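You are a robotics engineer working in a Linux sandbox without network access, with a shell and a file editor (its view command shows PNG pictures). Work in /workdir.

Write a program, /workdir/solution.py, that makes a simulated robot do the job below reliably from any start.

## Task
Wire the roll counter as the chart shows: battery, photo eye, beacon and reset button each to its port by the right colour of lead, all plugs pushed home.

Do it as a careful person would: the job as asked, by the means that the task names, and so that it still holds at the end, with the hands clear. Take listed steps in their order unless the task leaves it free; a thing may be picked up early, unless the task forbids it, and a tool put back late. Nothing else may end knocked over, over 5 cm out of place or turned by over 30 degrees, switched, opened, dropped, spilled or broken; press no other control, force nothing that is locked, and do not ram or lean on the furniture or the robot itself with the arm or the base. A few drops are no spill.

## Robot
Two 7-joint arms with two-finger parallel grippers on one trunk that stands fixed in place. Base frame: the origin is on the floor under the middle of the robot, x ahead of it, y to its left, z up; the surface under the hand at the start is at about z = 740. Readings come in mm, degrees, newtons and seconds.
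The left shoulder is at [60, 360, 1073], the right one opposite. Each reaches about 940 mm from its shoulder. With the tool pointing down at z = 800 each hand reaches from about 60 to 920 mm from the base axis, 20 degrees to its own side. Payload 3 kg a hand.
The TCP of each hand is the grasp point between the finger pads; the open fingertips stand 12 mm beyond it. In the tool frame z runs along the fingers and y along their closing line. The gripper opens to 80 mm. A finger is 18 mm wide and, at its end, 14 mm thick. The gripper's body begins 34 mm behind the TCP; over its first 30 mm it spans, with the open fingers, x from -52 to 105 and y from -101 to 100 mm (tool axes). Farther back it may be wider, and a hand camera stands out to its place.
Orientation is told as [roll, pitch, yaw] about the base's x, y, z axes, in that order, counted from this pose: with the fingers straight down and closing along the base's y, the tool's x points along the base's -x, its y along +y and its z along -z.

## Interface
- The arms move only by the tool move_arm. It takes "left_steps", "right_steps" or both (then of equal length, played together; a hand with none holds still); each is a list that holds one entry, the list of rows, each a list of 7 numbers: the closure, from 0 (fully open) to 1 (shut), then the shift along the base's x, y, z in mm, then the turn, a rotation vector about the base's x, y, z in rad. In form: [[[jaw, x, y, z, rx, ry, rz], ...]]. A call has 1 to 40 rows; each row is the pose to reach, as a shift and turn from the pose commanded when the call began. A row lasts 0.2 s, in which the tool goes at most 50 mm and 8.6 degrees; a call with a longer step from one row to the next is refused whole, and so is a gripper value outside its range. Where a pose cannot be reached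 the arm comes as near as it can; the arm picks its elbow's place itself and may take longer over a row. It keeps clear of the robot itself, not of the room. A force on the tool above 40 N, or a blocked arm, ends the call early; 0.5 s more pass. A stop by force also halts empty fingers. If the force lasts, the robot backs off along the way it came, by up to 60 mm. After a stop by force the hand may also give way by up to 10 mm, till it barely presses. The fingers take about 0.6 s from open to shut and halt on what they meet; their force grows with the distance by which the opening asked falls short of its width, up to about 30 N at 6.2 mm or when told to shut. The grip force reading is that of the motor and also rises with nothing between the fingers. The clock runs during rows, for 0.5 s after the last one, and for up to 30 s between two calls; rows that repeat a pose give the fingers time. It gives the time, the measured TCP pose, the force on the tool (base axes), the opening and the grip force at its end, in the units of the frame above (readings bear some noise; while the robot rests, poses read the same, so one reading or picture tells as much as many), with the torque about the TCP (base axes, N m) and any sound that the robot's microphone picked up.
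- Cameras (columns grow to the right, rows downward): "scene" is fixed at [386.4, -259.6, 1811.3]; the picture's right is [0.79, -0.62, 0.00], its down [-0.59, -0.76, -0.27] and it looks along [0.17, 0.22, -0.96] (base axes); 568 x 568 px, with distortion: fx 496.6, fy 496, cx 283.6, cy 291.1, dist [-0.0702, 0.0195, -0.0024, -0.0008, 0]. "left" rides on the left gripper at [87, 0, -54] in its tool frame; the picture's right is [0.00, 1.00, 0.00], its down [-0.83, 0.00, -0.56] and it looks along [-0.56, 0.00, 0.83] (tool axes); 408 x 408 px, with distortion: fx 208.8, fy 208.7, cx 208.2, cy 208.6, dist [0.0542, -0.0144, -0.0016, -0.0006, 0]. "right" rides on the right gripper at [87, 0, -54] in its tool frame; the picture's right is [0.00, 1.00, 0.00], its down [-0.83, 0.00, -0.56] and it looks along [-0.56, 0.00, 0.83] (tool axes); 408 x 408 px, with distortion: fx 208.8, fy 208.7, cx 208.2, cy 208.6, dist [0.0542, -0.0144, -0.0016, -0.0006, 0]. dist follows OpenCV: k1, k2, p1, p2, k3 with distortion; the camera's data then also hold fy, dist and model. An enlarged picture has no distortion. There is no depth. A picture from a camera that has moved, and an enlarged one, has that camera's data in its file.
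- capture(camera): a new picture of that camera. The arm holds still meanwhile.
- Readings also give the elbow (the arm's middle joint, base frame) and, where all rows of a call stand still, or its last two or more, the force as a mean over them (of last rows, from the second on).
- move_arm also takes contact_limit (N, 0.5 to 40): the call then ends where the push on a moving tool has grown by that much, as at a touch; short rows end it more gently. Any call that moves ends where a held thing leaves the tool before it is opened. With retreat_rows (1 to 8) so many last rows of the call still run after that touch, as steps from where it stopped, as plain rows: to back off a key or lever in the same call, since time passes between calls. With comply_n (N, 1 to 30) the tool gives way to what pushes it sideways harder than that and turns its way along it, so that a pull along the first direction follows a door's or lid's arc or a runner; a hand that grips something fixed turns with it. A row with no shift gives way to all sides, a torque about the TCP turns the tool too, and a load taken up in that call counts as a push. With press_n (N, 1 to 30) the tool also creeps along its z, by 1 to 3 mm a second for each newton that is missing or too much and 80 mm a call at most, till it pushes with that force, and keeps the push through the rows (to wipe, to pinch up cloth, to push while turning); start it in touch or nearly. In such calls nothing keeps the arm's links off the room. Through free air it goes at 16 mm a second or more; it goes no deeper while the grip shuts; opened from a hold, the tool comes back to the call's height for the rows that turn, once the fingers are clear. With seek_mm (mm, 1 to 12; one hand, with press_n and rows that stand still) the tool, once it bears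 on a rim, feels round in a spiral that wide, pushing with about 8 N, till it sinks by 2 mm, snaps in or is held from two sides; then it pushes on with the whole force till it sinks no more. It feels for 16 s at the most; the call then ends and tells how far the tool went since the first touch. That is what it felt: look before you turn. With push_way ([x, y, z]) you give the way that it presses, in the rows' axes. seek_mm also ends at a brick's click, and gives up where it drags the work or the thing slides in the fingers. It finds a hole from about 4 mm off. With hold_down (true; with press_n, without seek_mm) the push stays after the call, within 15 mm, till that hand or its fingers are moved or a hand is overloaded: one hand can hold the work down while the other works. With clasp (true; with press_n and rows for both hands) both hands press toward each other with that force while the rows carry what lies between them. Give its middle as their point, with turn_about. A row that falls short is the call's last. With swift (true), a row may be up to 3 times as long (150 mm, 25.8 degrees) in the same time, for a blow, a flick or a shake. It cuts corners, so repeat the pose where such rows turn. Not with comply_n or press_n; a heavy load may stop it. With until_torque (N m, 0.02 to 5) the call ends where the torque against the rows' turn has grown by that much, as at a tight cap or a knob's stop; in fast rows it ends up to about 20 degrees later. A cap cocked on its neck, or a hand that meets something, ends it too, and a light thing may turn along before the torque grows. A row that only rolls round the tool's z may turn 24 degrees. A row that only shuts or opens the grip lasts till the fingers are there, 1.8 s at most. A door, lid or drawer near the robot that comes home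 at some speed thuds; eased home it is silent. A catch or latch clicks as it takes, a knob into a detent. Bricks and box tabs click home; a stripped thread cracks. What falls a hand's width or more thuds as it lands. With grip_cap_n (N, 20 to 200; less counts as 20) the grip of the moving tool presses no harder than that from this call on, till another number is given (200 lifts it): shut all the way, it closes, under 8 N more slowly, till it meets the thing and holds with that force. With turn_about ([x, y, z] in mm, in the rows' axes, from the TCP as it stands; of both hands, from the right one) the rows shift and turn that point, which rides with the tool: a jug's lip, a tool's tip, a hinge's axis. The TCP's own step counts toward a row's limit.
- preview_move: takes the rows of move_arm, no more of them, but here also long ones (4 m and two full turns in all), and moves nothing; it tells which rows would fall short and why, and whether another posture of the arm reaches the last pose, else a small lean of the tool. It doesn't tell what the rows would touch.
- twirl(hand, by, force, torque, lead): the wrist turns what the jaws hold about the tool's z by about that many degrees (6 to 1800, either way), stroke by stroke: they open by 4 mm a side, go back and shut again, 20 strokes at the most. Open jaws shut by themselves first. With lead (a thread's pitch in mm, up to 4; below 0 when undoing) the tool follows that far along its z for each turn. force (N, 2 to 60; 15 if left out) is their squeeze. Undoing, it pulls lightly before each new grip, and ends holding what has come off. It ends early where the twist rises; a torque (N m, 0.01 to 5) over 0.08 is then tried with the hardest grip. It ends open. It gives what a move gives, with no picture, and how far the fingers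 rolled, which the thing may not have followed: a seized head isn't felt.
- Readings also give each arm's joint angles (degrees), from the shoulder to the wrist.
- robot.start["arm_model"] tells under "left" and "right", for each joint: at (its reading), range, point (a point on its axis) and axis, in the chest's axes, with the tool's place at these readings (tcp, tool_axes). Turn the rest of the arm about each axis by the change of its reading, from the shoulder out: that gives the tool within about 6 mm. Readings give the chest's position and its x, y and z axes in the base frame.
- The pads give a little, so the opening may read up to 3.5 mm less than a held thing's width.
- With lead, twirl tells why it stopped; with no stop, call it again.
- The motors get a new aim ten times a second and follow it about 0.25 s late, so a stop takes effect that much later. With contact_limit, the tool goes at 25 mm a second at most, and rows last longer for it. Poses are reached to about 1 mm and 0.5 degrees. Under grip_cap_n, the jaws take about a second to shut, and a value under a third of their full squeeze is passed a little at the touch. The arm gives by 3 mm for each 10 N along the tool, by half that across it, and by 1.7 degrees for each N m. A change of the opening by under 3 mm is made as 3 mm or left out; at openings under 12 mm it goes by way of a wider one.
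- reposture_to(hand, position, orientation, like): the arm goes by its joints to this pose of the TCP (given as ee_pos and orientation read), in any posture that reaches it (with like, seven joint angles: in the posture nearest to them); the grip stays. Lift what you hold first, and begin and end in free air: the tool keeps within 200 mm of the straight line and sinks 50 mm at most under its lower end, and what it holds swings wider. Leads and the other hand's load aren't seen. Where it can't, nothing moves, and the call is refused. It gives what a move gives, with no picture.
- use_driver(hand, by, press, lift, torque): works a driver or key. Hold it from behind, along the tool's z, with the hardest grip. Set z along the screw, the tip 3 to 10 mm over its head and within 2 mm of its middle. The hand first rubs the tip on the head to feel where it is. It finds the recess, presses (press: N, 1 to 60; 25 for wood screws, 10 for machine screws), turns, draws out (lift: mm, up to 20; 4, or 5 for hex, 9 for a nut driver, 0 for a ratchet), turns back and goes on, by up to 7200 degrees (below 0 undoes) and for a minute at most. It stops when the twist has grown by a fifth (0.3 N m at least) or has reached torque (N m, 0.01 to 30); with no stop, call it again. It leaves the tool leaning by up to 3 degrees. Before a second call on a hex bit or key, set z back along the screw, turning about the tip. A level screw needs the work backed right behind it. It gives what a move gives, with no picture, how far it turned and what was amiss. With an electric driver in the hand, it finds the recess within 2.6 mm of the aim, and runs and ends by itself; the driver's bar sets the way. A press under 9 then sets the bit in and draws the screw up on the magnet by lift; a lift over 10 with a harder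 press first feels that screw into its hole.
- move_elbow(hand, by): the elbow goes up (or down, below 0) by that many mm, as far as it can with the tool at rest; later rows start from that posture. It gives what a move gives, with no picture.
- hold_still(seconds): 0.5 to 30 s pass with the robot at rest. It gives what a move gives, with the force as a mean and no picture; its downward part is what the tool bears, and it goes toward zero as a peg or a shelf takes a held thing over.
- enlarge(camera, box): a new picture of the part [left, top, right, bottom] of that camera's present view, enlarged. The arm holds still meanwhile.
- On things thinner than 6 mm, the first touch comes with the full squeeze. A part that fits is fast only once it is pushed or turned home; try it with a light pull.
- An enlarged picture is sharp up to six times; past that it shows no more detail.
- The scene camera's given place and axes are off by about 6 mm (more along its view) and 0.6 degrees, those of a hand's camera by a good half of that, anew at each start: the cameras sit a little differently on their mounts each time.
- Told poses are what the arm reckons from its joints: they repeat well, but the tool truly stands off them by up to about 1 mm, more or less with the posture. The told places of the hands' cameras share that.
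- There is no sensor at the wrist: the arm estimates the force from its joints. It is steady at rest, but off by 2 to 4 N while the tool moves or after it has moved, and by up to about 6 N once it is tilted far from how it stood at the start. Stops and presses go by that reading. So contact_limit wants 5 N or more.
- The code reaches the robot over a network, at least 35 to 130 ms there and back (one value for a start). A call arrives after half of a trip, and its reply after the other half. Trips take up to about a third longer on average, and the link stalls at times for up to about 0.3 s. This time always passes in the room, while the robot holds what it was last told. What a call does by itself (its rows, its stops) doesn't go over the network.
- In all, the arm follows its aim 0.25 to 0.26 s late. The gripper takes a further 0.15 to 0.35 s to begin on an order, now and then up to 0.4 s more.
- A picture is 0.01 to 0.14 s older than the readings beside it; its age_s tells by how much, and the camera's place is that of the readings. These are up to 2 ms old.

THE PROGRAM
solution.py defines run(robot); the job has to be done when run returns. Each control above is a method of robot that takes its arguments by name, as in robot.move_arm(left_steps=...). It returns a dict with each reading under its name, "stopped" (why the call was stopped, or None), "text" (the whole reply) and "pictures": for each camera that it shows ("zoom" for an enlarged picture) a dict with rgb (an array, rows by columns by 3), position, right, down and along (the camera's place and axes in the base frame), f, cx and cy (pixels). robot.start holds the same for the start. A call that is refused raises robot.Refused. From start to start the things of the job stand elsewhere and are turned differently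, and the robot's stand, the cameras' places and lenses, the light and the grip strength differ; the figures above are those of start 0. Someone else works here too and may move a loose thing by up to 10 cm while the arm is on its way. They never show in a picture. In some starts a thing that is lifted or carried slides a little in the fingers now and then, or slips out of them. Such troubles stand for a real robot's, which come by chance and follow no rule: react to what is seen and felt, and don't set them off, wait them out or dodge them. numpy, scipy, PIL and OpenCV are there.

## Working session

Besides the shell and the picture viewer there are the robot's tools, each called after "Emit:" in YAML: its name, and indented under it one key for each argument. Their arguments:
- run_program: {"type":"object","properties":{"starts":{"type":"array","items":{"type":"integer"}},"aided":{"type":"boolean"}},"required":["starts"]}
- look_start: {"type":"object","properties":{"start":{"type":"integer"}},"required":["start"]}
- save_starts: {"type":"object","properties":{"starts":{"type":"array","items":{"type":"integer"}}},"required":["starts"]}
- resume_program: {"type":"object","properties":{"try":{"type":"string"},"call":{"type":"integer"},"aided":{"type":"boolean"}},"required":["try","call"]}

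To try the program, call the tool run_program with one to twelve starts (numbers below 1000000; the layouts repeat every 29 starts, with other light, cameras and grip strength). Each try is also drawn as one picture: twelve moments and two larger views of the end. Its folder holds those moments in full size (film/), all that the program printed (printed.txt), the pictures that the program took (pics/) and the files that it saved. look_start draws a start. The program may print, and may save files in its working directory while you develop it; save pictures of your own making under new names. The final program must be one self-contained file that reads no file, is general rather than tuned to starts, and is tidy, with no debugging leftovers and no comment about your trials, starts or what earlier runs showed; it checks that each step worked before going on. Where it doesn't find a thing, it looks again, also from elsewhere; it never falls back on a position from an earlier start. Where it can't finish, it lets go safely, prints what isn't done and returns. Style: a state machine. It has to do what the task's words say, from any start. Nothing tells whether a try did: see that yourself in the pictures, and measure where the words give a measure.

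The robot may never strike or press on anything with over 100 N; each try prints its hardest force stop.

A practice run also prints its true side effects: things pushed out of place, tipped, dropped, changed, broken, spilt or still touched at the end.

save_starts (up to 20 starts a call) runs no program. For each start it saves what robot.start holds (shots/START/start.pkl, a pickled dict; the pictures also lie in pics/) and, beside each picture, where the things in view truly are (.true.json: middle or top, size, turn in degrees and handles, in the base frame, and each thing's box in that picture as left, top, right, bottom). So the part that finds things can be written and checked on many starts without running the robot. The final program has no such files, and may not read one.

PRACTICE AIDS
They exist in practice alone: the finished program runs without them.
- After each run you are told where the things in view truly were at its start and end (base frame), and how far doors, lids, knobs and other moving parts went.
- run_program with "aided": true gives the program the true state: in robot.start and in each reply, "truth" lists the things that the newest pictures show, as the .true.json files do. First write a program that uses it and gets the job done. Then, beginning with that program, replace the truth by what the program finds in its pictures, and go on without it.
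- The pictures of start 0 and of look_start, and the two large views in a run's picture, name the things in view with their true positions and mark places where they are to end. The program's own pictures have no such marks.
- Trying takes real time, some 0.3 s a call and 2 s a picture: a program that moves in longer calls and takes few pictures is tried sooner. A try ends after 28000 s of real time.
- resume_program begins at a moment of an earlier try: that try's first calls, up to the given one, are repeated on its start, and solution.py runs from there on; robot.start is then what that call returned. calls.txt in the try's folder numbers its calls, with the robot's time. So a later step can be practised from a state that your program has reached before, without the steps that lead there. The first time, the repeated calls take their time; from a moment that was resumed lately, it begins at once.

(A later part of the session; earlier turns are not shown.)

```bash
cd /workdir; ./build.sh; cat src/g_job.py
```

```text
1372 solution.py


# ---------------------------------------------------------------- the job

# Stances for the left hand to look from; the right hand's are their mirror images.
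SOCKET_VIEWS = ([-90, 190, 170, -5, 20], [-80, 160, 100, 25, 0], [-70, 170, 110, 20, -35])
LEAD_VIEWS = ([-110, 330, 250, 0, 0], [50, 400, 230, 5, 0], [-130, 120, 250, 0, 0], [110, 380, 200, 10, -40])
REST = [-150, 430, 280, 0, 0]
ASIDE = ([440, 380, 340, 0, -25], [480, 240, 340, 10, 0], [400, 470, 340, 10, -10])     # while the row is unknown
LEVEL = 3.5                 # a plug in the hand that is pitched by less counts as level
BACKDROPS = (10, -10)       # how far beside its socket a plug in the hand is looked at
WIRING = [(lead, socket) for lead in LEADS for socket in (lead.device, lead.port)]


def around(point, reach):
    return point + lattice([-reach, reach], [-reach, reach], [0])


class Job:
    """The state machine: each state is a method that acts, checks, and returns the next state."""

    def __init__(self, robot):
        self.robot = robot
        self.arms = {name: Arm(robot, name) for name in SIDE}
        self.views = [View(picture) for picture in robot.start["pictures"].values()]
        self.searches = 0
        self.rough = None                           # the row's first estimate
        self.plugged = set()                        # sockets that have been given their plug
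        self.checked = set()                        # those found to hold it since the last work
        self.firm = set()                           # those pushed home with no plug heard to pop since
        self.doubted = set()                        # those to be looked at before the work goes on
        self.given_up = set()                       # those whose plug would not go home
        self.tries = dict.fromkeys(LEADS, 0)
        self.lead = self.arm = self.socket = None   # what is being worked on
        self.shifts = 0                             # of the lead, for this socket
        self.spent = []                             # places where its lead has been held before
        self.lay = self.plug = self.grasp = None
        self.home = None                            # the hand's stance with its plug home
        self.gap = None                             # by how much a plug stands out of its socket
        self.pushes = 0                             # with the plug that is in the hand

    def run(self):
        state = self.locate_row
        while state:
            try:
                state = state()
            except self.robot.Refused as refusal:
                print(f"A move was refused: {refusal}")
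                state = {self.give_up: self.finish, self.finish: self.report}.get(state, self.give_up)

    # -- helpers

    @property
    def solids(self):
        return solids_with(self.plugged)

    @property
    def first_socket(self):
        """The socket that holds the lead's other plug, if one does."""
        return next(iter(self.plugged & {self.lead.device, self.lead.port}), None)

    @property
    def anchor(self):
        """Where the cord leaves that plug."""
        return self.first_socket and np.array([-BODY_LENGTH - BOOT_LENGTH, SOCKETS[self.first_socket], SOCKET_HEIGHT])

    def porch(self, aside=BACKDROPS[0]):
        """Where a plug is held up for a look: before its socket, and a little aside for a plain backdrop."""
        point = [-GRIP_BEHIND - self.lead.pin - 14, SOCKETS[self.socket] + aside * self.arm.side, SOCKET_HEIGHT + 4]
        return stance_at(point, GRIP_TILT, 0)

    def travel(self, arm, goal):
        return arm.move(arm.way_to(goal, self.solids))

    def go_to_view(self, arm, view):
        """Takes the empty hand to a view; a wrist that has turned over on earlier moves is untwisted first."""
        arm.opening = FULL_OPENING
        if "another posture" in arm.preview(arm.way_to(arm.mirrored(view), self.solids)):
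            arm.untwist(arm.mirrored(REST))
        self.travel(arm, arm.mirrored(view))
        arm.stay(1)

    def turn_to(self, lead, socket):
        if self.arm and self.arm.name != lead.hand:
            self.go_to_view(self.arm, REST)
        if socket != self.socket:
            self.shifts, self.spent = 0, []
        self.lead, self.socket, self.arm = lead, socket, self.arms[lead.hand]

    def read_lay(self, at=None):
        return read_lay(Sight(self.arm.look(at), self.solids), self.lead)

    def look_closer(self, lay, loose):
        points = [*lay.cord, *(plug.centre for plug in lay.plugs)]
        close = self.read_lay(np.concatenate([around(point, 75) for point in points]))
        return Lay(self.lead, close.plugs[:loose], close.cord, np.r_[close.others, lay.others])

    def best_grasp(self, plug, lay, margin=6):
        """The best way to take a plug for plugging in, unless that has failed there twice."""
        if sum(np.linalg.norm(plug.centre - place) < 20 for place in self.spent) >= 2:
            return None
        return next((grasp for grasp in plug_grasps(self.arm, plug, lay, self.solids, margin)[:3]
                     if self.arm.reaches(self.arm.way_to(grasp.stance, self.solids))), None)

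    def take(self, grasp):
        """Comes down on something, the last bit slowly and by feel, and tells whether the fingers then hold it."""
        arm = self.arm
        arm.opening = grasp.opening
        self.spent.append(grasp.stance[:3] * [1, 1, 0])
        if self.travel(arm, raised(grasp.stance, 20)):
            if not (arm.move([raised(grasp.stance, 4)], contact_limit=8)
                    and arm.move([grasp.stance], step=0.5, contact_limit=8)):
                arm.move([raised(arm.stance, 1)])
            if arm.stance[2] < grasp.stance[2] + 2.5:
                arm.set_jaws(0)
                if arm.stopped:
                    arm.move([raised(arm.stance, 1)])
                    arm.set_jaws(0)
                if arm.holds(grasp.thickness):
                    return True
        self.let_go(grasp.opening)
        return False

    def take_seated(self, socket, gap=0.0):
        stance = stance_at([-GRIP_BEHIND - gap, SOCKETS[socket], SOCKET_HEIGHT + GRIP_HEIGHT - BODY_RADIUS], GRIP_TILT, 0)
        return self.take(Grasp(stance, 26, 0, 2 * BODY_RADIUS))

    def set_down(self, way, opening):
        """Takes what is held along a way and lets it go at the end, or where it snags."""
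        if self.arm.move([*way[:-1], raised(way[-1], 15)], step=20, contact_limit=15):
            self.arm.move([raised(way[-1], 1.5)], contact_limit=8)
        self.let_go(opening)

    def move_lead(self, grasp, way):
        if self.take(grasp):
            self.set_down(way, grasp.opening)

    def let_go(self, opening=26):
        if self.arm.opening < opening:
            self.arm.set_jaws(opening)
        self.arm.move([at_height(self.arm.stance, max(self.arm.stance[2], SAFE_HEIGHT))])

    def leave_seated(self):
        self.arm.set_jaws(24)
        self.arm.move([self.arm.stance + [-12, 0, 12, 0, 0]])
        self.let_go(24)

    def push_home(self, force, depth, **options):
        """Presses the plug in hand into its socket, long enough to go `depth`; tells whether it snapped in."""
        self.arm.stay(7 + int(depth / 3), press_n=force, push_way=self.arm.frame.R[:, 0].tolist(), **options)
        return self.arm.heard("snap")

    def press_seated(self, gap):
        """Takes hold of the plug that stands out of the socket by `gap` and pushes it; tells whether one was there."""
        if not self.take_seated(self.socket, gap):
            return False
        self.push_home(30, gap)
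        self.leave_seated()
        self.firm.add(self.socket)
        return True

    def seated_gap(self):
        """How far the plug in the socket stands out, seen from along the row; None if none is seen."""
        arm, y = self.arm, SOCKETS[self.socket]
        for aside, height in ((15, 150), (70, 190)):
            self.go_to_view(arm, [-33, max(arm.side * y + aside, aside + 45), height, 0, -90])
            view = arm.look(around(np.array([-BODY_LENGTH - 10, y, SOCKET_HEIGHT]), 45))
            gap = Sight(view, BOXES).seated_gap(self.lead, self.socket)
            if gap is not None:
                return gap
        return None

    # -- states

    def locate_row(self):
        self.rough, patches = guess_row(self.views)
        if patches < len(LANDMARKS):
            return self.look_again
        for arm in self.arms.values():
            arm.frame = row_frame(*self.rough)
            self.go_to_view(arm, REST)
        return self.calibrate_hands

    def look_again(self):
        if self.searches == len(ASIDE):
            print("The row of boxes was not found.")
            return self.finish
        for arm in self.arms.values():
            arm.frame = row_frame(0, 0, 0)
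            arm.move([arm.mirrored(ASIDE[self.searches])])
        self.views = [View(self.robot.capture(camera=name)["pictures"][name]) for name in ("scene", *SIDE)]
        self.searches += 1
        return self.locate_row

    def calibrate_hands(self):
        hands = []
        for arm in self.arms.values():
            views = []
            for view in SOCKET_VIEWS:
                self.go_to_view(arm, raised(np.array(view), 10 * self.searches))
                views.append(View(arm.picture()))
            self.go_to_view(arm, REST)
            hands.append(match_sockets(views, self.rough))
            if hands[-1] is None:
                return self.look_again
        row, mounts = calibrate(hands, np.r_[self.rough, TABLE_HEIGHT])
        for arm, mount in zip(self.arms.values(), mounts):
            arm.frame, arm.mount = row_frame(*row), mount
        return self.choose_socket

    def choose_socket(self):
        if self.arm and self.arm.heard("pop"):
            self.doubted, self.firm, self.checked = set(self.plugged), set(), set()
        waiting = [(lead, socket) for lead, socket in WIRING
                   if socket not in self.plugged and self.tries[lead] < TRIES_PER_LEAD]
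        for lead, socket in WIRING:
            if socket in (self.doubted if waiting else self.plugged - self.checked - self.given_up):
                self.turn_to(lead, socket)
                return self.check_plug
        if not waiting:
            return self.finish
        self.turn_to(*waiting[0])
        self.tries[self.lead] += 1
        self.checked.clear()
        return self.survey

    def survey(self):
        loose = 1 if self.first_socket else 2
        lays = []
        for view in LEAD_VIEWS:
            self.go_to_view(self.arm, view)
            whole = self.read_lay()
            lays.append(whole if len(whole.cord) == 0 else self.look_closer(whole, loose))
            if len(lays[-1].plugs) == loose:
                break
        self.lay = max(lays, key=lambda lay: (len(lay.plugs), len(lay.cord)))
        self.lay.plugs.sort(key=lambda plug: -self.arm.side * plug.beside(self.lay.cord).sum())
        for self.plug in self.lay.plugs[:1 if len(self.spent) < 2 else 2]:
            self.grasp = self.best_grasp(self.plug, self.lay)
            if self.grasp:
                return self.pick
        return self.shift_lead if self.shifts < 2 else self.lay_out_afresh

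    def shift_lead(self):
        self.shifts += 1
        for self.plug in self.lay.plugs:
            self.grasp = self.best_grasp(self.plug, self.lay)
            if self.grasp:
                return self.pick
            plan = plan_shift(self.arm, self.lay, self.plug, self.anchor, self.spent, self.solids)
            if plan:
                self.move_lead(*plan)
                return self.choose_socket
        return self.lay_out_afresh

    def lay_out_afresh(self):
        self.shifts = 0
        if self.first_socket:
            return self.unplug
        plan = plan_hang(self.arm, self.lay, self.solids)
        if plan:
            self.move_lead(*plan)
        return self.choose_socket

    def unplug(self):
        socket = self.first_socket
        if self.take_seated(socket):
            self.arm.move([self.arm.stance - [self.lead.pin + 16, 0, 0, 0, 0]], step=4)
            if self.arm.holds(2 * BODY_RADIUS) and not self.arm.stopped:
                self.arm.heard("pop")
                self.plugged.remove(socket)
                self.turn_to(self.lead, self.lead.device)
                return self.carry
            self.let_go()
        self.doubted.add(socket)
        return self.choose_socket

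    def pick(self):
        self.travel(self.arm, raised(self.grasp.stance, 120))
        lay = self.read_lay(around(self.plug.centre, 55))
        near = [plug for plug in lay.plugs if np.linalg.norm(plug.centre - self.plug.centre) < 13]
        grasp = near and self.best_grasp(near[0], lay, margin=3)
        if not grasp:
            self.spent += [self.plug.centre] * (2 if near else 1)
            return self.choose_socket
        return self.carry if self.take(grasp) else self.choose_socket

    def carry(self):
        arm = self.arm
        if self.first_socket:
            arrived = arm.move(carrying_way(arm.stance, self.porch(), self.lead, self.solids), step=25)
        else:
            way = hoisting_way(arm.stance, self.porch(), arm.side)
            arrived = arm.move(way[:2], step=25) and arm.move(way[2:], step=25)
        self.pushes = 0
        return self.aim if arrived else self.put_down

    def aim(self):
        """Looks how the plug sits in the fingers; twice if a cord is in the way or a mark may pass for its rim."""
        arm, sightings = self.arm, []
        for aside in BACKDROPS:
            arm.move([self.porch(aside)] * 2)
            if not arm.holds(2 * BODY_RADIUS):
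                return self.put_down
            tcp = arm.stance[:3]
            view = arm.look(around(tcp + [5, 0, -4], 1))
            if not screened(view, tcp, self.lead):
                plug = held_plug(view, tcp, self.lead)
                sightings.append((plug, arm.stance))
                if abs(plug.pitch) < LEVEL and not self.pushes:
                    break
        plug, stance = min(sightings, key=lambda sighting: abs(sighting[0].pitch), default=(usual_plug(tcp), arm.stance))
        if plug.pitch > 13:
            return self.put_down
        self.home = seating_stance(stance, plug, self.lead, self.socket)
        return self.insert

    def insert(self):
        arm, depth = self.arm, self.lead.pin + 6
        arm.move([self.home - [depth, 0, 0, 0, 0]], step=5)
        if not arm.holds(2 * BODY_RADIUS):
            return self.put_down
        snapped = self.push_home(24, 0, seek_mm=5) if self.pushes else self.push_home(24, depth)
        reached = self.home[0] - self.lead.pin + 3
        while reached + 1 < arm.stance[0] < self.home[0] + (-1 if snapped else 3):
            reached = arm.stance[0]
            snapped |= self.push_home(30, max(self.home[0] - reached, 0))
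        if snapped or arm.stance[0] > self.home[0] - 1:
            self.leave_seated()
            self.plugged.add(self.socket)
            if not snapped:
                return self.find_slipped_plug
            self.firm.add(self.socket)
            return self.choose_socket
        self.pushes += 1
        arm.move([np.r_[self.porch()[0], arm.stance[1:]]], step=8)
        return self.aim if self.pushes < 3 else self.put_down

    def put_down(self):
        self.arm.stay(2)
        if self.arm.width < CORD_RADIUS:
            self.let_go()
        else:
            rest = resting_stance(self.arm, self.lay.others, self.anchor, self.solids)
            self.set_down(carrying_way(rest, self.arm.stance, self.lead, self.solids)[-2::-1] + [rest], 26)
        return self.choose_socket

    def find_slipped_plug(self):
        """A plug that let the hand get home without a snap has slid or swung in the fingers."""
        self.gap = self.seated_gap()
        return self.feel_for_plug if self.gap is None else self.press_again

    def check_plug(self):
        self.doubted.discard(self.socket)
        self.gap = self.seated_gap()
        if self.gap is None:
            return self.feel_for_plug
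        if self.gap < (3.5 if self.socket in self.firm else 0.3):
            self.checked.add(self.socket)
        elif self.tries[self.lead] < TRIES_PER_LEAD:
            return self.press_again
        else:
            self.given_up.add(self.socket)
        return self.choose_socket

    def feel_for_plug(self):
        """A plug that is not seen in its socket counts as gone only if the fingers find none there."""
        if self.press_seated(0):
            self.checked.add(self.socket)
        else:
            self.plugged.remove(self.socket)
        return self.choose_socket

    def press_again(self):
        self.tries[self.lead] += 1
        return self.check_plug if self.press_seated(self.gap) else self.feel_for_plug

    def give_up(self):
        if self.arm and self.arm.opening == 0:
            self.put_down()
        return self.finish

    def finish(self):
        if self.arm:
            self.go_to_view(self.arm, REST)
        return self.report

    def report(self):
        for lead, socket in WIRING:
            if socket not in self.checked:
                print(f"Not done: the {lead.colour} lead was not found to be home in the {socket} socket.")
        return None


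def run(robot):
    Job(robot).run()
```

```bash
cd /workdir; cat src/a_head.py src/b_row.py src/c_room.py
```

```text
"""Wires the roll counter: each device to its port, by the lead that the chart shows.

The program finds the row of boxes, calibrates both hand cameras on its sockets and then
works through the leads with a state machine (class Job). Lengths are in mm, angles in
degrees. All planning is done in the row's frame: x points into the boxes' faces, y to the
left along them, z up from the table.
"""
from dataclasses import dataclass

import cv2
import numpy as np
from scipy import ndimage, optimize, sparse, spatial
from scipy.spatial.transform import Rotation


@dataclass(frozen=True)
class Lead:
    colour: str
    hue: float
    hue_range: float
    pin: float      # length of the plugs' pins
    device: str
    port: str
    hand: str       # the side on which it is laid out


# The chart.
LEADS = (Lead("red", 2, 9, 10, "battery", "12 V", "left"),
         Lead("yellow", 49, 13, 14, "photo eye", "SENSOR", "left"),
         Lead("blue", 211, 18, 14, "beacon", "LAMP", "right"),
         Lead("green", 139, 22, 30, "reset button", "RESET", "right"))

# The equipment: where each socket sits along the row, and the sizes of plug and cord.
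SOCKETS = {"battery": 225.0, "photo eye": 143.0, "LAMP": 67.5, "12 V": 22.5,
           "RESET": -22.5, "SENSOR": -67.5, "beacon": -143.0, "reset button": -225.0}
SOCKET_HEIGHT = 40.0
BODY_RADIUS, BODY_LENGTH, BOOT_RADIUS, BOOT_LENGTH = 7.0, 30.0, 5.0, 10.0
CORD_RADIUS, CORD_LENGTH = 2.5, 390.0
TABLE_HEIGHT = 740.0

# The robot.
SIDE = {"left": 1, "right": -1}
SHOULDER = np.array([60.0, 360.0, 0.0])     # the left one, from the chest
WRIST = np.array([88.0, 0.0, -207.0])       # in the tool's frame
ARM_LENGTH = 705.0                          # from the shoulder to the wrist
EASY_POSTURE = [0, 0, 0, 125, 0, 55, 0]     # joint angles, far from their ends
FULL_OPENING, FINGER_WIDTH, FINGER_THICKNESS = 80.0, 18.0, 14.0
FINGERTIP = 12.0                            # beyond the TCP

# The way of working. A plug is held with the fingers leaning ahead, which keeps the hand off the boxes.
GRIP_TILT = 25.0
GRIP_BEHIND = 24.0                          # the TCP behind the front of the plug's body
GRIP_HEIGHT = 16.6                          # the TCP over the table as a plug is taken
TIP_HEIGHT = 1.9                            # its fingertips then
PINCH_TIP_HEIGHT = 1.3                      # the fingertips as a cord is taken
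SKEWS = (0, -13, 13, -26, 26)
WIDE_SKEWS = (*SKEWS, -36, 36, -45, 45)
CARRY_HEIGHT, SAFE_HEIGHT, HOIST_HEIGHT = 80.0, 150.0, 410.0
TRIES_PER_LEAD = 40

UP = np.array([0.0, 0.0, 1.0])


# ---------------------------------------------------------------- geometry

def unit(v):
    return v / np.linalg.norm(v, axis=-1, keepdims=True)


def heading(yaw):
    return np.array([np.cos(np.radians(yaw)), np.sin(np.radians(yaw)), 0.0])


def yaw_of(v):
    return float(np.degrees(np.arctan2(v[1], v[0])))


def wrap(angle):
    return (angle + 180) % 360 - 180


def lattice(*axes):
    return np.array(np.meshgrid(*axes), float).reshape(len(axes), -1).T


@dataclass(frozen=True)
class Pose:
    p: np.ndarray
    R: np.ndarray

    def __matmul__(self, other):
        return Pose(self.p + self.R @ other.p, self.R @ other.R)

    def inverse(self):
        return Pose(-self.R.T @ self.p, self.R.T)

    def apply(self, points):
        return np.asarray(points, float) @ self.R.T + self.p


def pose_from(six):
    return Pose(np.array(six[:3], float), Rotation.from_rotvec(six[3:], degrees=True).as_matrix())


FINGERS_DOWN = np.diag([-1.0, 1.0, -1.0])


def stance_at(point, tilt, yaw):
    """A stance of a hand is its TCP, how far its fingers lean ahead from straight down, and its yaw."""
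    return np.r_[point, tilt, yaw].astype(float)


def raised(stance, by):
    return stance + [0, 0, by, 0, 0]


def at_height(stance, height):
    return raised(stance, height - stance[2])


def tool_pose(stance):
    turn = Rotation.from_euler("yz", [-stance[3], stance[4]], degrees=True).as_matrix()
    return Pose(stance[:3], turn @ FINGERS_DOWN)


def steps_along(stances, step):
    """The way through these stances, in steps of at most `step` mm and a matching turn."""
    steps = []
    for a, b in zip(stances, stances[1:]):
        count = max(np.linalg.norm((b - a)[:3]) / step, np.linalg.norm((b - a)[3:]) / min(7.5, step / 3), 1)
        steps += list(np.linspace(a, b, int(np.ceil(count)) + 1)[1:])
    return steps


IDENTITY = pose_from([0] * 6)


# ---------------------------------------------------------------- pictures

class View:
    """A picture with its camera; `frame` and `mount` re-express and correct the camera's pose."""

    def __init__(self, picture, frame=IDENTITY, mount=IDENTITY):
        self.rgb = np.asarray(picture["rgb"], np.float32) / 255
        axes = np.array([picture["right"], picture["down"], picture["along"]], float).T
        told = Pose(np.array(picture["position"], float), Rotation.from_matrix(axes).as_matrix())
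        self.pose = frame.inverse() @ told @ mount
        self.focal = np.array([picture["f"], picture.get("fy", picture["f"])], float)
        self.centre = np.array([picture["cx"], picture["cy"]], float)
        self.dist = np.array(picture.get("dist", np.zeros(5)), float)

    def project(self, points, pose=None):
        pose = pose or self.pose
        q = (np.asarray(points, float) - pose.p) @ pose.R
        depth = np.maximum(q[..., 2], 1.0)
        x, y = q[..., 0] / depth, q[..., 1] / depth
        k1, k2, p1, p2, k3 = self.dist
        r2 = np.minimum(x * x + y * y, 2.5)
        gain = 1 + r2 * (k1 + r2 * (k2 + r2 * k3))
        u = x * gain + 2 * p1 * x * y + p2 * (r2 + 2 * x * x)
        v = y * gain + 2 * p2 * x * y + p1 * (r2 + 2 * y * y)
        return np.stack([u, v], -1) * self.focal + self.centre

    def rays(self):
        """The way that each pixel looks."""
        rows, columns = self.rgb.shape[:2]
        level = (lattice(np.arange(columns), np.arange(rows)) - self.centre) / self.focal
        level = cv2.undistortPoints(level[:, None], np.eye(3), self.dist).reshape(rows, columns, 2)
        return (unit(np.dstack([level, np.ones((rows, columns))])) @ self.pose.R.T + 1e-9).astype(np.float32)

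    def inside(self, pixels, border=0):
        return np.all((pixels >= border) & (pixels <= np.array(self.rgb.shape[1::-1]) - 1 - border), -1)


def sample(image, pixels):
    """Values of an image at an array (rows, columns, 2) of pixel places; 0 outside of it."""
    return cv2.remap(image.astype(np.float32), pixels.astype(np.float32), None, cv2.INTER_LINEAR)


def blur(image, sigma):
    return cv2.GaussianBlur(image.astype(np.float32), (0, 0), sigma)


# ---------------------------------------------------------------- the row of boxes

# Coloured patches of the boxes: hue, hue tolerance, least saturation, points on them.
LANDMARKS = (
    (47, 10, 0.45, np.r_[lattice([5, 18], [123, 143, 163], [76]), lattice([0], [123, 143, 163], [8, 25, 50])]),
    (140, 28, 0.35, np.r_[lattice([4, 58], [-197, -249], [76]), lattice([0], [-197, -223, -249], [8, 25, 50])]),
    (28, 10, 0.62, np.r_[lattice([22, 33, 44], [-154, -143, -132], [120]), lattice([16], [-150, -136], [95, 110])]))
MOUNT_SPREAD = np.array([2.5, 2.5, 4.5, 0.25, 0.25, 0.25])
HOLE_SPREAD = 0.6
SOCKET_POINTS = np.array([[0, y, SOCKET_HEIGHT] for y in SOCKETS.values()])


def row_frame(x, y, yaw, z=TABLE_HEIGHT):
    return pose_from([x, y, z, 0, 0, yaw])


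def place_all(points, candidates):
    """Row points in the base frame, for each candidate (x, y, yaw) of the row."""
    turns = Rotation.from_euler("z", candidates[:, 2], degrees=True).as_matrix()
    origins = np.c_[candidates[:, :2], np.full(len(candidates), TABLE_HEIGHT)]
    return np.einsum("nij,kj->nki", turns, points) + origins[:, None]


def guess_row(views):
    """Rough (x, y, yaw) of the row from its colours, and how many of the patches were seen."""
    maps = []
    for view in views:
        hue, sat, val = cv2.split(cv2.cvtColor(blur(view.rgb, 0.8), cv2.COLOR_RGB2HSV))
        maps.append([blur((abs(wrap(hue - h)) < width) & (sat > least) & (val > 0.1), 2)
                     for h, width, least, _ in LANDMARKS])

    def best(candidates):
        scores = np.zeros((len(LANDMARKS), len(candidates)))
        for k, landmark in enumerate(LANDMARKS):
            points = place_all(landmark[3], candidates)
            for view, colour in zip(views, maps):
                scores[k] += sample(colour[k], view.project(points)).mean(1)
        i = np.sqrt(scores).sum(0).argmax()
        return candidates[i], int((scores[:, i] > 0.35).sum())

    rough, _ = best(lattice(np.arange(540, 920, 16), np.arange(-240, 241, 16), np.arange(-20, 21, 4)))
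    return best(rough + lattice(np.arange(-15, 16, 3), np.arange(-15, 16, 3), np.arange(-4, 4.1, 1)))


def find_holes(view):
    """Centres of the small dark spots that stand alone in a picture."""
    grey = blur(view.rgb.max(2), 0.7)
    response = np.zeros_like(grey)
    size = np.zeros(grey.shape, int)
    for radius in (3, 5, 7, 10):
        ring = cv2.circle(np.zeros((2 * radius + 1,) * 2, np.uint8), (radius, radius), radius, 1)
        around = cv2.erode(grey, ring)
        contrast = (around - grey) / (around + 0.05)
        size[contrast > response + 0.05] = radius
        response = np.maximum(response, contrast)
    peaks = (response > 0.25) & (response == cv2.dilate(response, np.ones((9, 9))))
    holes = []
    for v, u in zip(*np.nonzero(peaks)):
        r = int(size[v, u]) + 1
        offsets = lattice(np.arange(-r, r + 1), np.arange(-r, r + 1))
        offsets = offsets[np.hypot(*offsets.T) <= r]
        centre = np.array([u, v], float)
        for _ in range(3):
            patch = sample(grey, (centre + offsets)[None])[0]
            weight = np.maximum(0.75 * np.percentile(patch, 60) + 0.25 * patch.min() - patch, 0) + 1e-9
            centre += weight @ offsets / weight.sum()
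        if view.inside(centre, r + 2):
            holes.append(centre)
    return np.array(holes).reshape(-1, 2)


def match_sockets(views, rough):
    """Pairs one hand's pictures with the sockets: (view, sockets, pixels) for each, or None."""
    holes = [find_holes(view) for view in views]
    if any(len(h) == 0 for h in holes):
        return None
    trees = [spatial.cKDTree(h) for h in holes]
    candidates = rough + lattice(np.arange(-24, 25, 4), np.arange(-21, 22, 3), np.arange(-4, 4.1, 1))
    points = place_all(SOCKET_POINTS, candidates)
    score = sum(np.exp(-(tree.query(view.project(points))[0] / 8) ** 2).sum(1) for view, tree in zip(views, trees))
    row, mount = np.r_[candidates[score.argmax()], TABLE_HEIGHT], IDENTITY
    for gate in (12, 5, 2.5):
        matches = []
        for view, found, tree in zip(views, holes, trees):
            off, nearest = tree.query(view.project(row_frame(*row).apply(SOCKET_POINTS), view.pose @ mount))
            matches.append((view, SOCKET_POINTS[off < gate], found[nearest[off < gate]]))
        if sum(len(sockets) for _, sockets, _ in matches) < 3 * len(views):
            return None
        row, (mount,) = calibrate([matches], row)
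    return matches


def calibrate(hands, row):
    """Fits the row's (x, y, yaw, z) and the error of each hand's camera mount to the matched sockets."""
    def residuals(x):
        frame, errors = row_frame(*x[:4]), [[(x[3] - TABLE_HEIGHT) / 0.7]]
        for matches, six in zip(hands, x[4:].reshape(-1, 6)):
            errors.append(six / MOUNT_SPREAD)
            errors += [(view.project(frame.apply(sockets), view.pose @ pose_from(six)) - pixels).ravel() / HOLE_SPREAD
                       for view, sockets, pixels in matches]
        return np.concatenate(errors)

    x = optimize.least_squares(residuals, np.r_[row, np.zeros(6 * len(hands))], loss="soft_l1").x
    return x[:4], [pose_from(six) for six in x[4:].reshape(-1, 6)]


# ---------------------------------------------------------------- what is in the hand's way

# Solids in the row's frame, each as its lowest and its highest corner.
BOXES = np.array([
    [[0, 190, 0], [70, 260, 76]], [[44, 197, 0], [66, 253, 90]],            # battery, terminals
    [[0, 118, 0], [60, 168, 76]], [[20, 131, 0], [57, 155, 114]],           # photo eye, head
    [[0, -95, 0], [70, 95, 76]],                                            # counter
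    [[0, -168, 0], [60, -118, 76]], [[13, -163, 0], [53, -123, 122]],       # beacon, lamp
    [[0, -257, 0], [64, -193, 76]], [[11, -246, 0], [53, -204, 105]],       # reset box, button
    [[-19, 215, 0], [89, 235, 5]], [[-19, 133, 0], [79, 153, 5]], [[-19, -10, 0], [89, 10, 5]],
    [[-19, -153, 0], [79, -133, 5]], [[-19, -235, 0], [83, -215, 5]],       # screw tabs
    [[160, -205, 0], [400, 205, 50]], [[190, -222, 45], [400, 222, 120]],   # chart on its feet
    [[222, -222, 45], [400, 222, 200]], [[260, -222, 45], [400, 222, 345]]], float)
TABLE_FRONT, TABLE_BACK, TABLE_SIDE = -200.0, 420.0, 640.0


def solids_with(plugged):
    """The boxes, and the room that plugs and their stiff cords take up in these sockets."""
    plug = np.array([[[-BODY_LENGTH - BOOT_LENGTH, -BODY_RADIUS, -BODY_RADIUS], [0, BODY_RADIUS, BODY_RADIUS]],
                     [[-80, -10, -14], [-BODY_LENGTH - BOOT_LENGTH, 10, 3]]])
    return np.concatenate([BOXES, *[plug + [0, SOCKETS[socket], SOCKET_HEIGHT] for socket in plugged]])


# Points on the outside of the gripper's body, its camera and the wrist, in the tool's frame.
HAND = np.r_[lattice([-24, 0, 24], np.linspace(-102, 102, 18), [-34]),
             lattice([-28, 28], np.linspace(-102, 102, 9), [-55, -100]),
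             lattice([-52], [-18, 0, 18], [-44, -64, -84]),
             lattice([77], [-15, 15], [-62]), lattice([95], [-15, 15], [-49]), lattice([111], [-15, 15], [-72]),
             lattice([-55, 55], [-55, 0, 55], [-130, -180, -230])]


def hand_shape(opening):
    finger = np.r_[lattice([-9, 9], [opening / 2, opening / 2 + 14], [12, -6, -20]),
                   lattice([-11, 11], [opening / 2 + 27], [-20, -34])]
    return np.r_[HAND, finger, finger * [1, -1, 1]]


def gaps(points, solids):
    """How far each point is from the nearest solid."""
    outside = np.maximum(np.maximum(solids[:, 0] - points[:, None], points[:, None] - solids[:, 1]), 0)
    return np.sqrt((outside ** 2).sum(2).min(1))


def clearance(stances, shape, solids):
    """The least gap between the solids and a shape that rides with the tool through these stances."""
    return min(gaps(tool_pose(stance).apply(shape), solids).min() for stance in stances)


def on_table(points, margin=0.0):
    x, y = points[..., 0], points[..., 1]
    return (x > TABLE_FRONT + margin) & (x < TABLE_BACK - margin) & (abs(y) < TABLE_SIDE - margin)
```

```bash
cd /workdir; cat src/d_leads.py src/e_arm.py
```

```text
# ---------------------------------------------------------------- the leads

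@dataclass(frozen=True)
class Plug:
    centre: np.ndarray      # of its body
    axis: np.ndarray        # towards its pin

    def point(self, ahead):
        return self.centre + np.multiply.outer(ahead, self.axis)

    def beside(self, points):
        """How far to the left of its line these points are."""
        return np.cross(self.axis, points - self.centre)[..., 2]

    @property
    def yaw(self):
        return yaw_of(self.axis)

    @property
    def pitch(self):
        return float(np.degrees(np.arcsin(self.axis[2])))


def ramp(value, zero, one):
    return np.clip((value - zero) / (one - zero), 0, 1)


class Sight:
    """What a picture shows of the leads: for each a map of its colour, with the solids masked out."""

    def __init__(self, view, solids):
        self.view = view
        rays, eye = view.rays(), view.pose.p
        self.free = rays[..., 2] < -0.15
        for low, high in solids:
            a, b = (low - 1.5 - eye) / rays, (high + 1.5 - eye) / rays
            self.free &= np.maximum(np.minimum(a, b).max(2), 0) > np.maximum(a, b).min(2)
        table = self.free & on_table(eye - rays * eye[2] / np.minimum(rays[..., 2:], -0.15))
        rgb = blur(view.rgb, 0.6)
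        rgb /= np.median(rgb[table] if table.sum() > 500 else rgb.reshape(-1, 3), 0) + 1e-3
        self.hue, self.saturation, self.value = cv2.split(cv2.cvtColor(rgb, cv2.COLOR_RGB2HSV))
        self.colours = {lead: self.colour_map(lead) * self.free for lead in LEADS}

    def colour_map(self, lead):
        """1 on the lead's colour, 0 off it, and a half on its edges. A bright spot may be paler."""
        chroma = self.saturation * self.value * ramp(abs(wrap(self.hue - lead.hue)), lead.hue_range + 6, lead.hue_range)
        near = np.ones((5, 5))
        glare = np.clip(1.2 * self.value, 1, 1.8)
        vivid = cv2.dilate(ramp(self.saturation * glare, 0.25, 0.42) * ramp(chroma, 0.1, 0.2), near)
        return ramp(chroma / (cv2.dilate(chroma, near) + 1e-3), 0.25, 0.75) * vivid

    def at(self, image, points):
        pixels = self.view.project(points)
        return sample(image, pixels.reshape(-1, pixels.shape[-2], 2)).reshape(pixels.shape[:-1])

    def from_above(self, lead, height, step=2.0):
        """The colour map redrawn on a level plane: the grid's points and the values there."""
        x, y = np.meshgrid(np.arange(TABLE_FRONT - 90, 300, step), np.arange(-TABLE_SIDE, TABLE_SIDE, step))
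        grid = np.dstack([x, y, np.full_like(x, height)])
        near = np.linalg.norm(grid - self.view.pose.p, axis=2) < 620
        return grid, self.at(self.colours[lead], grid) * near

    def cord_points(self, lead):
        """Points along the middle of a lead's cord, taken to lie on the table."""
        grid, colour = self.from_above(lead, CORD_RADIUS)
        labels, _ = ndimage.label(colour > 0.4, np.ones((3, 3)))
        colour = blur(colour * (np.bincount(labels.ravel())[labels] >= 12) * (labels > 0), 1.0)
        return grid[(colour > 0.25) & (colour > 0.8 * cv2.dilate(colour, np.ones((3, 3))))]

    def plug_scores(self, lead, centres, axes):
        """How well plugs at these places fit: a thick coloured body, a dark boot, then the cord."""
        sides = unit(np.cross(axes, centres - self.view.pose.p))

        def read(image, ahead, aside):
            s, t = lattice(ahead, aside).T[..., None]
            return self.at(image, centres[:, None] + s * axes[:, None] + t * sides[:, None])

        colour = self.colours[lead]
        body = read(colour, [-11, -5, 0, 5, 11], [-4.5, 0, 4.5]).mean(1)
        beside = read(colour, [-10, 0, 10], [-11, 11]).mean(1)
        ahead = read(colour, [27], [-4.5, 0, 4.5]).mean(1)
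        boot = read(colour, [-23], [-4.5, 0, 4.5]).mean(1)
        dark = read(ramp(self.value, 0.8, 0.35), [-20, -22], [-1.5, 1.5]).mean(1)
        cord = read(colour, [-32, -39], [-3, 0, 3]).max(1)
        return body * (0.55 + 0.25 * cord + 0.2 * dark) - 0.6 * beside - 0.25 * (ahead + boot)

    def plugs(self, lead):
        """The plugs of a lead that lie in view."""
        grid, colour = self.from_above(lead, BODY_RADIUS)
        thick = cv2.blur(colour, (5, 5))
        spots = grid[thick > max(0.62, np.sort(thick.ravel())[-600])]
        if len(spots) == 0:
            return []
        axes = np.tile([heading(yaw) for yaw in range(0, 360, 10)], (len(spots), 1))
        centres = np.repeat(spots, 36, 0)
        scores = self.plug_scores(lead, centres, axes)
        found = []
        while scores.max() > 0.45 and len(found) < 2:
            i = scores.argmax()
            plug = self.fit_plug(lead, Plug(centres[i], axes[i]))
            scores[np.linalg.norm(centres - centres[i], axis=1) < 13] = 0
            if plug:    # when blurred, the cord behind its boot looks like a plug that faces the other way
                behind = np.linalg.norm(centres - plug.point(-BODY_LENGTH - BOOT_LENGTH), axis=1) < 16
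                scores[behind & (axes @ plug.axis < -0.5)] = 0
            if (plug and self.view.inside(self.view.project(plug.point(np.array([-38, 38])))).all()
                    and all(np.linalg.norm(plug.centre - other.centre) > 12 for other in found)):
                found.append(plug)
        return found

    def outline(self, plug):
        """Points on the edge of a plug's coloured body as seen from here, and the ways outwards."""
        ray = unit(plug.centre - self.view.pose.p)
        side = unit(np.cross(plug.axis, ray))
        top = np.cross(plug.axis, side)
        from_behind = plug.axis @ ray > 0
        half, edge = BODY_LENGTH / 2, []
        for sign in (-1, 1):
            edge += [(plug.point(s) + sign * BODY_RADIUS * side, sign * side) for s in np.linspace(-12, 12, 7)]
        for angle in np.radians([55, 72, 90, 108, 125]):
            across, up = np.cos(angle) * side, np.sin(angle) * top
            edge.append((plug.point(half) + BODY_RADIUS * (across + (up if from_behind else -up)), plug.axis))
            edge.append((plug.point(-half) + (BOOT_RADIUS if from_behind else BODY_RADIUS) * (across + up), -plug.axis))
        return np.array(edge).transpose(1, 0, 2)

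    def fit_plug(self, lead, plug):
        """Moves a plug at its height till its outline lies on the colour's edges; None if it won't."""
        def placed(x):
            return Plug(np.array([x[0], x[1], plug.centre[2]]), heading(x[2]))

        def residuals(x, edges, ways, used):
            points = self.view.project(self.outline(placed(x))[0])
            return np.r_[(((edges - points) * ways).sum(1) / (ways ** 2).sum(1) - x[3])[used], 0.5 * x[3]]

        x = np.r_[plug.centre[:2], plug.yaw, 0.0]
        for reach in (6.0, 4.0, 3.0):
            points, outwards = self.outline(placed(x))
            steps = np.linspace(-reach, reach, 25)
            profile = self.at(self.colours[lead], points[:, None] + steps[:, None] * outwards[:, None])
            inner, outer = profile[:, :4].mean(1), profile[:, -3:].mean(1)
            used = inner - outer > 0.4
            if used[:14].sum() < 6 or used[14:].sum() < 3:
                return None
            share = np.clip((profile - outer[:, None]) / np.maximum(inner - outer, 0.4)[:, None], 0, 1).mean(1)
            edges = self.view.project(points + (2 * share[:, None] - 1) * reach * outwards)
            ways = self.view.project(points + outwards) - self.view.project(points)
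            x = optimize.least_squares(residuals, x, loss="soft_l1", f_scale=0.5, args=(edges, ways, used)).x
        return placed(x)

    def seated_gap(self, lead, socket):
        """How far the plug in a socket stands out from being home; None if there is no such plug."""
        axis = heading(0)
        home = np.array([-BODY_LENGTH, SOCKETS[socket], SOCKET_HEIGHT])
        side = unit(np.cross(axis, home - self.view.pose.p))
        colour = self.colour_map(lead)
        rears = lattice(np.arange(-lead.pin - 4, 5, 0.25), np.arange(-3.5, 3.6, 0.5))

        def share(start, end):
            """How much of a strip as wide as the body has its colour, for each place of the body's rear end."""
            places = rears[:, None] + lattice(np.arange(start + 0.25, end, 0.5), np.arange(-5.5, 6))
            return self.at(colour, home + places @ np.array([axis, side])).mean(1)

        edge = (share(0, 8) - share(-8, 0)) * (share(0, BODY_LENGTH - 4) > 0.85)
        return -float(rears[edge.argmax(), 0]) if edge.max() > 0.6 else None

    def behind(self, points, plug):
        """Which of the points are seen where a plug's body is."""
        rays = unit(points - self.view.pose.p)
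        spine = plug.point(np.linspace(-12, 12, 7)) - self.view.pose.p
        return np.linalg.norm(np.cross(rays[:, None], spine), axis=2).min(1) < BODY_RADIUS + 3.5


def arc_colours(view, centres, radius, half_angle):
    """The colours along the upper arcs of circles that face the camera."""
    angles = np.radians(np.linspace(-half_angle, half_angle, 15))
    spokes = np.c_[0 * angles, np.sin(angles), np.cos(angles)]
    return sample(blur(view.rgb, 1.2), view.project(centres[:, None] + radius * spokes))


def usual_plug(tcp):
    """A plug between the fingers as it was taken from the table."""
    return Plug(tcp + [GRIP_BEHIND - BODY_LENGTH / 2, 0, BODY_RADIUS - GRIP_HEIGHT], heading(0))


def screened(view, tcp, lead):
    """Whether another lead's cord stands between the camera and the plug in the fingers."""
    ridge = usual_plug(tcp).point(np.linspace(-0.5, 0.5, 20) * BODY_LENGTH) + np.outer(np.linspace(3, 11, 20), UP)
    colours = sample(blur(view.rgb, 1.2), view.project(ridge + lattice([0], [-3, 0, 3], [0])[:, None]))
    hue, saturation, value = cv2.split(cv2.cvtColor(colours, cv2.COLOR_RGB2HSV))
    foreign = (abs(wrap(hue - lead.hue)) > 30) & (saturation > 0.45) & (value > 0.15)
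    return (foreign | (value < 0.03)).mean() > 0.25


def held_plug(view, tcp, lead):
    """The plug between the fingers, seen from behind against a plain face.

    Its height and pitch follow from the arcs of its black boot and of its front rim. Where
    the rim is hidden, the plug points down somewhat more steeply than the line of sight.
    """
    pure = cv2.cvtColor(np.float32([[[lead.hue, 1, 1]]]), cv2.COLOR_HSV2RGB).ravel()
    usual = usual_plug(tcp).point(-BODY_LENGTH / 2)
    rears = usual + lattice([0], np.arange(-4, 4.1, 0.25), np.arange(-6, 8, 0.2))
    inside, outside = (arc_colours(view, rears, BOOT_RADIUS + by, 70) for by in (-0.7, 0.1))
    scores = (outside @ unit(pure - pure.mean()) - np.ptp(inside, axis=2)).mean(1)
    rear = rears[scores.argmax()] if scores.max() > 0.04 else usual

    ray = rear + BODY_RADIUS * UP - view.pose.p
    hidden = rear + BODY_LENGTH * ray / ray[0]
    noses = hidden + np.outer(np.arange(13, -1, -0.1), UP)
    noses = noses[view.inside(view.project(noses + (BODY_RADIUS + 0.8) * UP), 3)]
    inside, outside = (arc_colours(view, noses, BODY_RADIUS + by, 30) for by in (0, 0.8))
    steps = np.median((outside - inside) / ((outside + inside).max(2, keepdims=True) + 0.1), 1)
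    contrast = np.linalg.norm(steps[10:] - steps[:-10], axis=1)
    noses = noses[10:]
    top = np.argmax(np.r_[contrast[:-1] > 0.035, True])
    nose = noses[top + contrast[top:top + 8].argmax()]
    if nose[2] < hidden[2] + 0.3:
        nose = hidden - 1.3 * UP
    return Plug((rear + nose) / 2, unit((nose - rear) * [1, 0, 1]))


@dataclass(frozen=True)
class Lay:
    """How a lead lies: its loose plugs and points along its cord, and the outline of all other leads."""
    lead: Lead
    plugs: list
    cord: np.ndarray
    others: np.ndarray

    @property
    def huddled(self):
        """Whether its two plugs lie too close together for a finger to get between them."""
        return len(self.plugs) == 2 and np.linalg.norm(self.plugs[0].centre - self.plugs[1].centre) < 32

    def clutter(self, but=None):
        """Points, each as thick as a cord and as high as its z, that stand for all that lies about."""
        return np.concatenate([self.cord + CORD_RADIUS * UP, self.others,
                               *[plug_points(plug, self.lead) for plug in self.plugs if plug is not but]])


def plug_points(plug, lead):
    ahead, aside = np.r_[lattice(np.arange(-13, 14, 4), [-4.5, 4.5]), lattice(np.arange(-24, 16 + lead.pin, 4), [0])].T
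    return plug.point(ahead) + np.outer(aside, np.cross(UP, plug.axis)) + BODY_RADIUS * UP


def linked(points, reach=16):
    tree = spatial.cKDTree(points)
    return tree.sparse_distance_matrix(tree, reach).tocsr()


def without_specks(points):
    """Those points that are part of a long strand on the table."""
    if len(points) == 0:
        return points
    _, labels = sparse.csgraph.connected_components(linked(points))
    return points[np.bincount(labels, on_table(points, 5))[labels] >= 25]


def read_lay(sight, lead):
    plugs, cords = {}, {}
    for each in LEADS:
        cords[each] = without_specks(sight.cord_points(each))
        plugs[each] = sight.plugs(each) if len(cords[each]) else []
        for plug in plugs[each]:
            cords[each] = cords[each][~sight.behind(cords[each], plug)]
    others = [Lay(each, plugs[each], cords[each], np.zeros((0, 3))).clutter() for each in LEADS if each != lead]
    return Lay(lead, plugs[lead], cords[lead], np.concatenate(others))


# ---------------------------------------------------------------- an arm

class Arm:
    """One arm with its camera, moved by stances in the row's frame."""

    def __init__(self, robot, name):
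        self.robot, self.name, self.side = robot, name, SIDE[name]
        self.frame, self.mount = row_frame(0, 0, 0), IDENTITY
        self.opening = FULL_OPENING
        self.sounds = []
        self.read(robot.start)
        self.lens = View(robot.start["pictures"][name], self.tool)
        self.shoulder = np.array(robot.start["chest position"]) + SHOULDER * [1, self.side, 1]

    def read(self, reply):
        turn = Rotation.from_euler("xyz", reply[f"{self.name}_orientation"], degrees=True).as_matrix()
        self.tool = Pose(np.array(reply[f"{self.name}_ee_pos"], float), turn @ FINGERS_DOWN)
        self.width = reply[f"{self.name}_width"]
        self.stopped = reply["stopped"]
        self.sounds += [line for line in reply["text"].splitlines() if line.startswith("heard")]

    def heard(self, sound):
        """Whether there was such a sound since the last time that this was asked."""
        before = len(self.sounds)
        self.sounds = [line for line in self.sounds if sound not in line]
        return len(self.sounds) < before

    def holds(self, thickness):
        return max(thickness - 3.5, 1) < self.width < thickness + 1.5

    @property
    def stance(self):
        pose = self.frame.inverse() @ self.tool
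        _, pitch, yaw = Rotation.from_matrix(pose.R @ FINGERS_DOWN).as_euler("xyz", degrees=True)
        return stance_at(pose.p, -pitch, self.wrist_yaw(yaw))

    def wrist_yaw(self, yaw):
        """The same heading, counted within the turn that this wrist has."""
        middle = -60 * self.side
        return middle + wrap(yaw - middle)

    def spare_reach(self, stance):
        """Roughly how much nearer than the arm's limits a stance is."""
        wrist = (self.frame @ tool_pose(stance)).apply(WRIST)
        return min(ARM_LENGTH - np.linalg.norm(wrist - self.shoulder), 155 - abs(stance[4] + 60 * self.side))

    def rows(self, stances):
        poses = [self.frame @ tool_pose(stance) for stance in stances]
        return [[1 - self.opening / FULL_OPENING, *(pose.p - self.tool.p).tolist(),
                 *Rotation.from_matrix(pose.R @ self.tool.R.T).as_rotvec().tolist()] for pose in poses]

    def preview(self, stances):
        """What the robot says of going from here through these stances."""
        steps = steps_along([self.stance, *stances], 45)
        steps = [steps[round(i)] for i in np.linspace(0, len(steps) - 1, min(len(steps), 40))]
        return self.robot.preview_move(**{f"{self.name}_steps": [self.rows(steps)]})["text"]

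    def reaches(self, stances):
        return "fall short" not in self.preview(stances)

    def mirrored(self, stance):
        """A stance of the left hand, for this hand."""
        return np.array(stance, float) * [1, self.side, 1, 1, self.side]

    def play(self, rows, **options):
        self.read(self.robot.move_arm(**{f"{self.name}_steps": [rows]}, **options))

    def stay(self, rows, **options):
        self.play([[1 - self.opening / FULL_OPENING] + [0.0] * 6] * rows, **options)

    def move(self, stances, step=45, **options):
        """Goes through the stances, `step` mm a row; tells whether it got to the last."""
        steps = steps_along([self.stance, *stances], step)
        for first in range(0, len(steps), 40):
            self.play(self.rows(steps[first:first + 40]), **options)
            if self.stopped:
                return False
        return np.linalg.norm((self.stance - stances[-1])[:3]) < 4

    def untwist(self, goal):
        """Rises to the height of a stance and goes to it by the joints, into the arm's easy posture."""
        self.move([at_height(self.stance, goal[2])])
        pose = self.frame @ tool_pose(goal)
        angles = Rotation.from_matrix(pose.R @ FINGERS_DOWN).as_euler("xyz", degrees=True)
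        self.read(self.robot.reposture_to(hand=self.name, position=pose.p.tolist(), orientation=angles.tolist(),
                                          like=EASY_POSTURE))

    def way_to(self, goal, solids):
        """A way for the empty hand: straight if that is high and clear, else over the top."""
        here = self.stance
        if (min(here[2], goal[2]) > 90
                and clearance(steps_along([here, goal], 25), hand_shape(FULL_OPENING), solids) > 20):
            return [goal]
        return [at_height(here, max(here[2], SAFE_HEIGHT)), at_height(goal, max(goal[2], SAFE_HEIGHT)), goal]

    def set_jaws(self, opening):
        self.opening = opening
        self.stay(2)

    def pixels_of(self, points):
        """Where the hand's camera now sees these points."""
        return self.lens.project((self.tool.inverse() @ self.frame).apply(points), self.lens.pose @ self.mount)

    def picture(self):
        return self.robot.capture(camera=self.name)["pictures"][self.name]

    def look(self, at=None):
        """The camera's whole view, or the part of it around the points `at`, enlarged."""
        if at is None:
            return View(self.picture(), self.frame, self.mount)
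        size = np.array(self.lens.rgb.shape[1::-1])
        pixels = np.clip(self.pixels_of(at), 0, size)
        side = int(np.clip(np.ptp(pixels, axis=0).max(), size.min() / 6, size.min()))
        corner = np.clip((pixels.min(0) + pixels.max(0) - side) / 2, 0, size - side).astype(int)
        reply = self.robot.enlarge(camera=self.name, box=[*corner.tolist(), *(corner + side).tolist()])
        return View(reply["pictures"]["zoom"], self.frame, self.mount)
```

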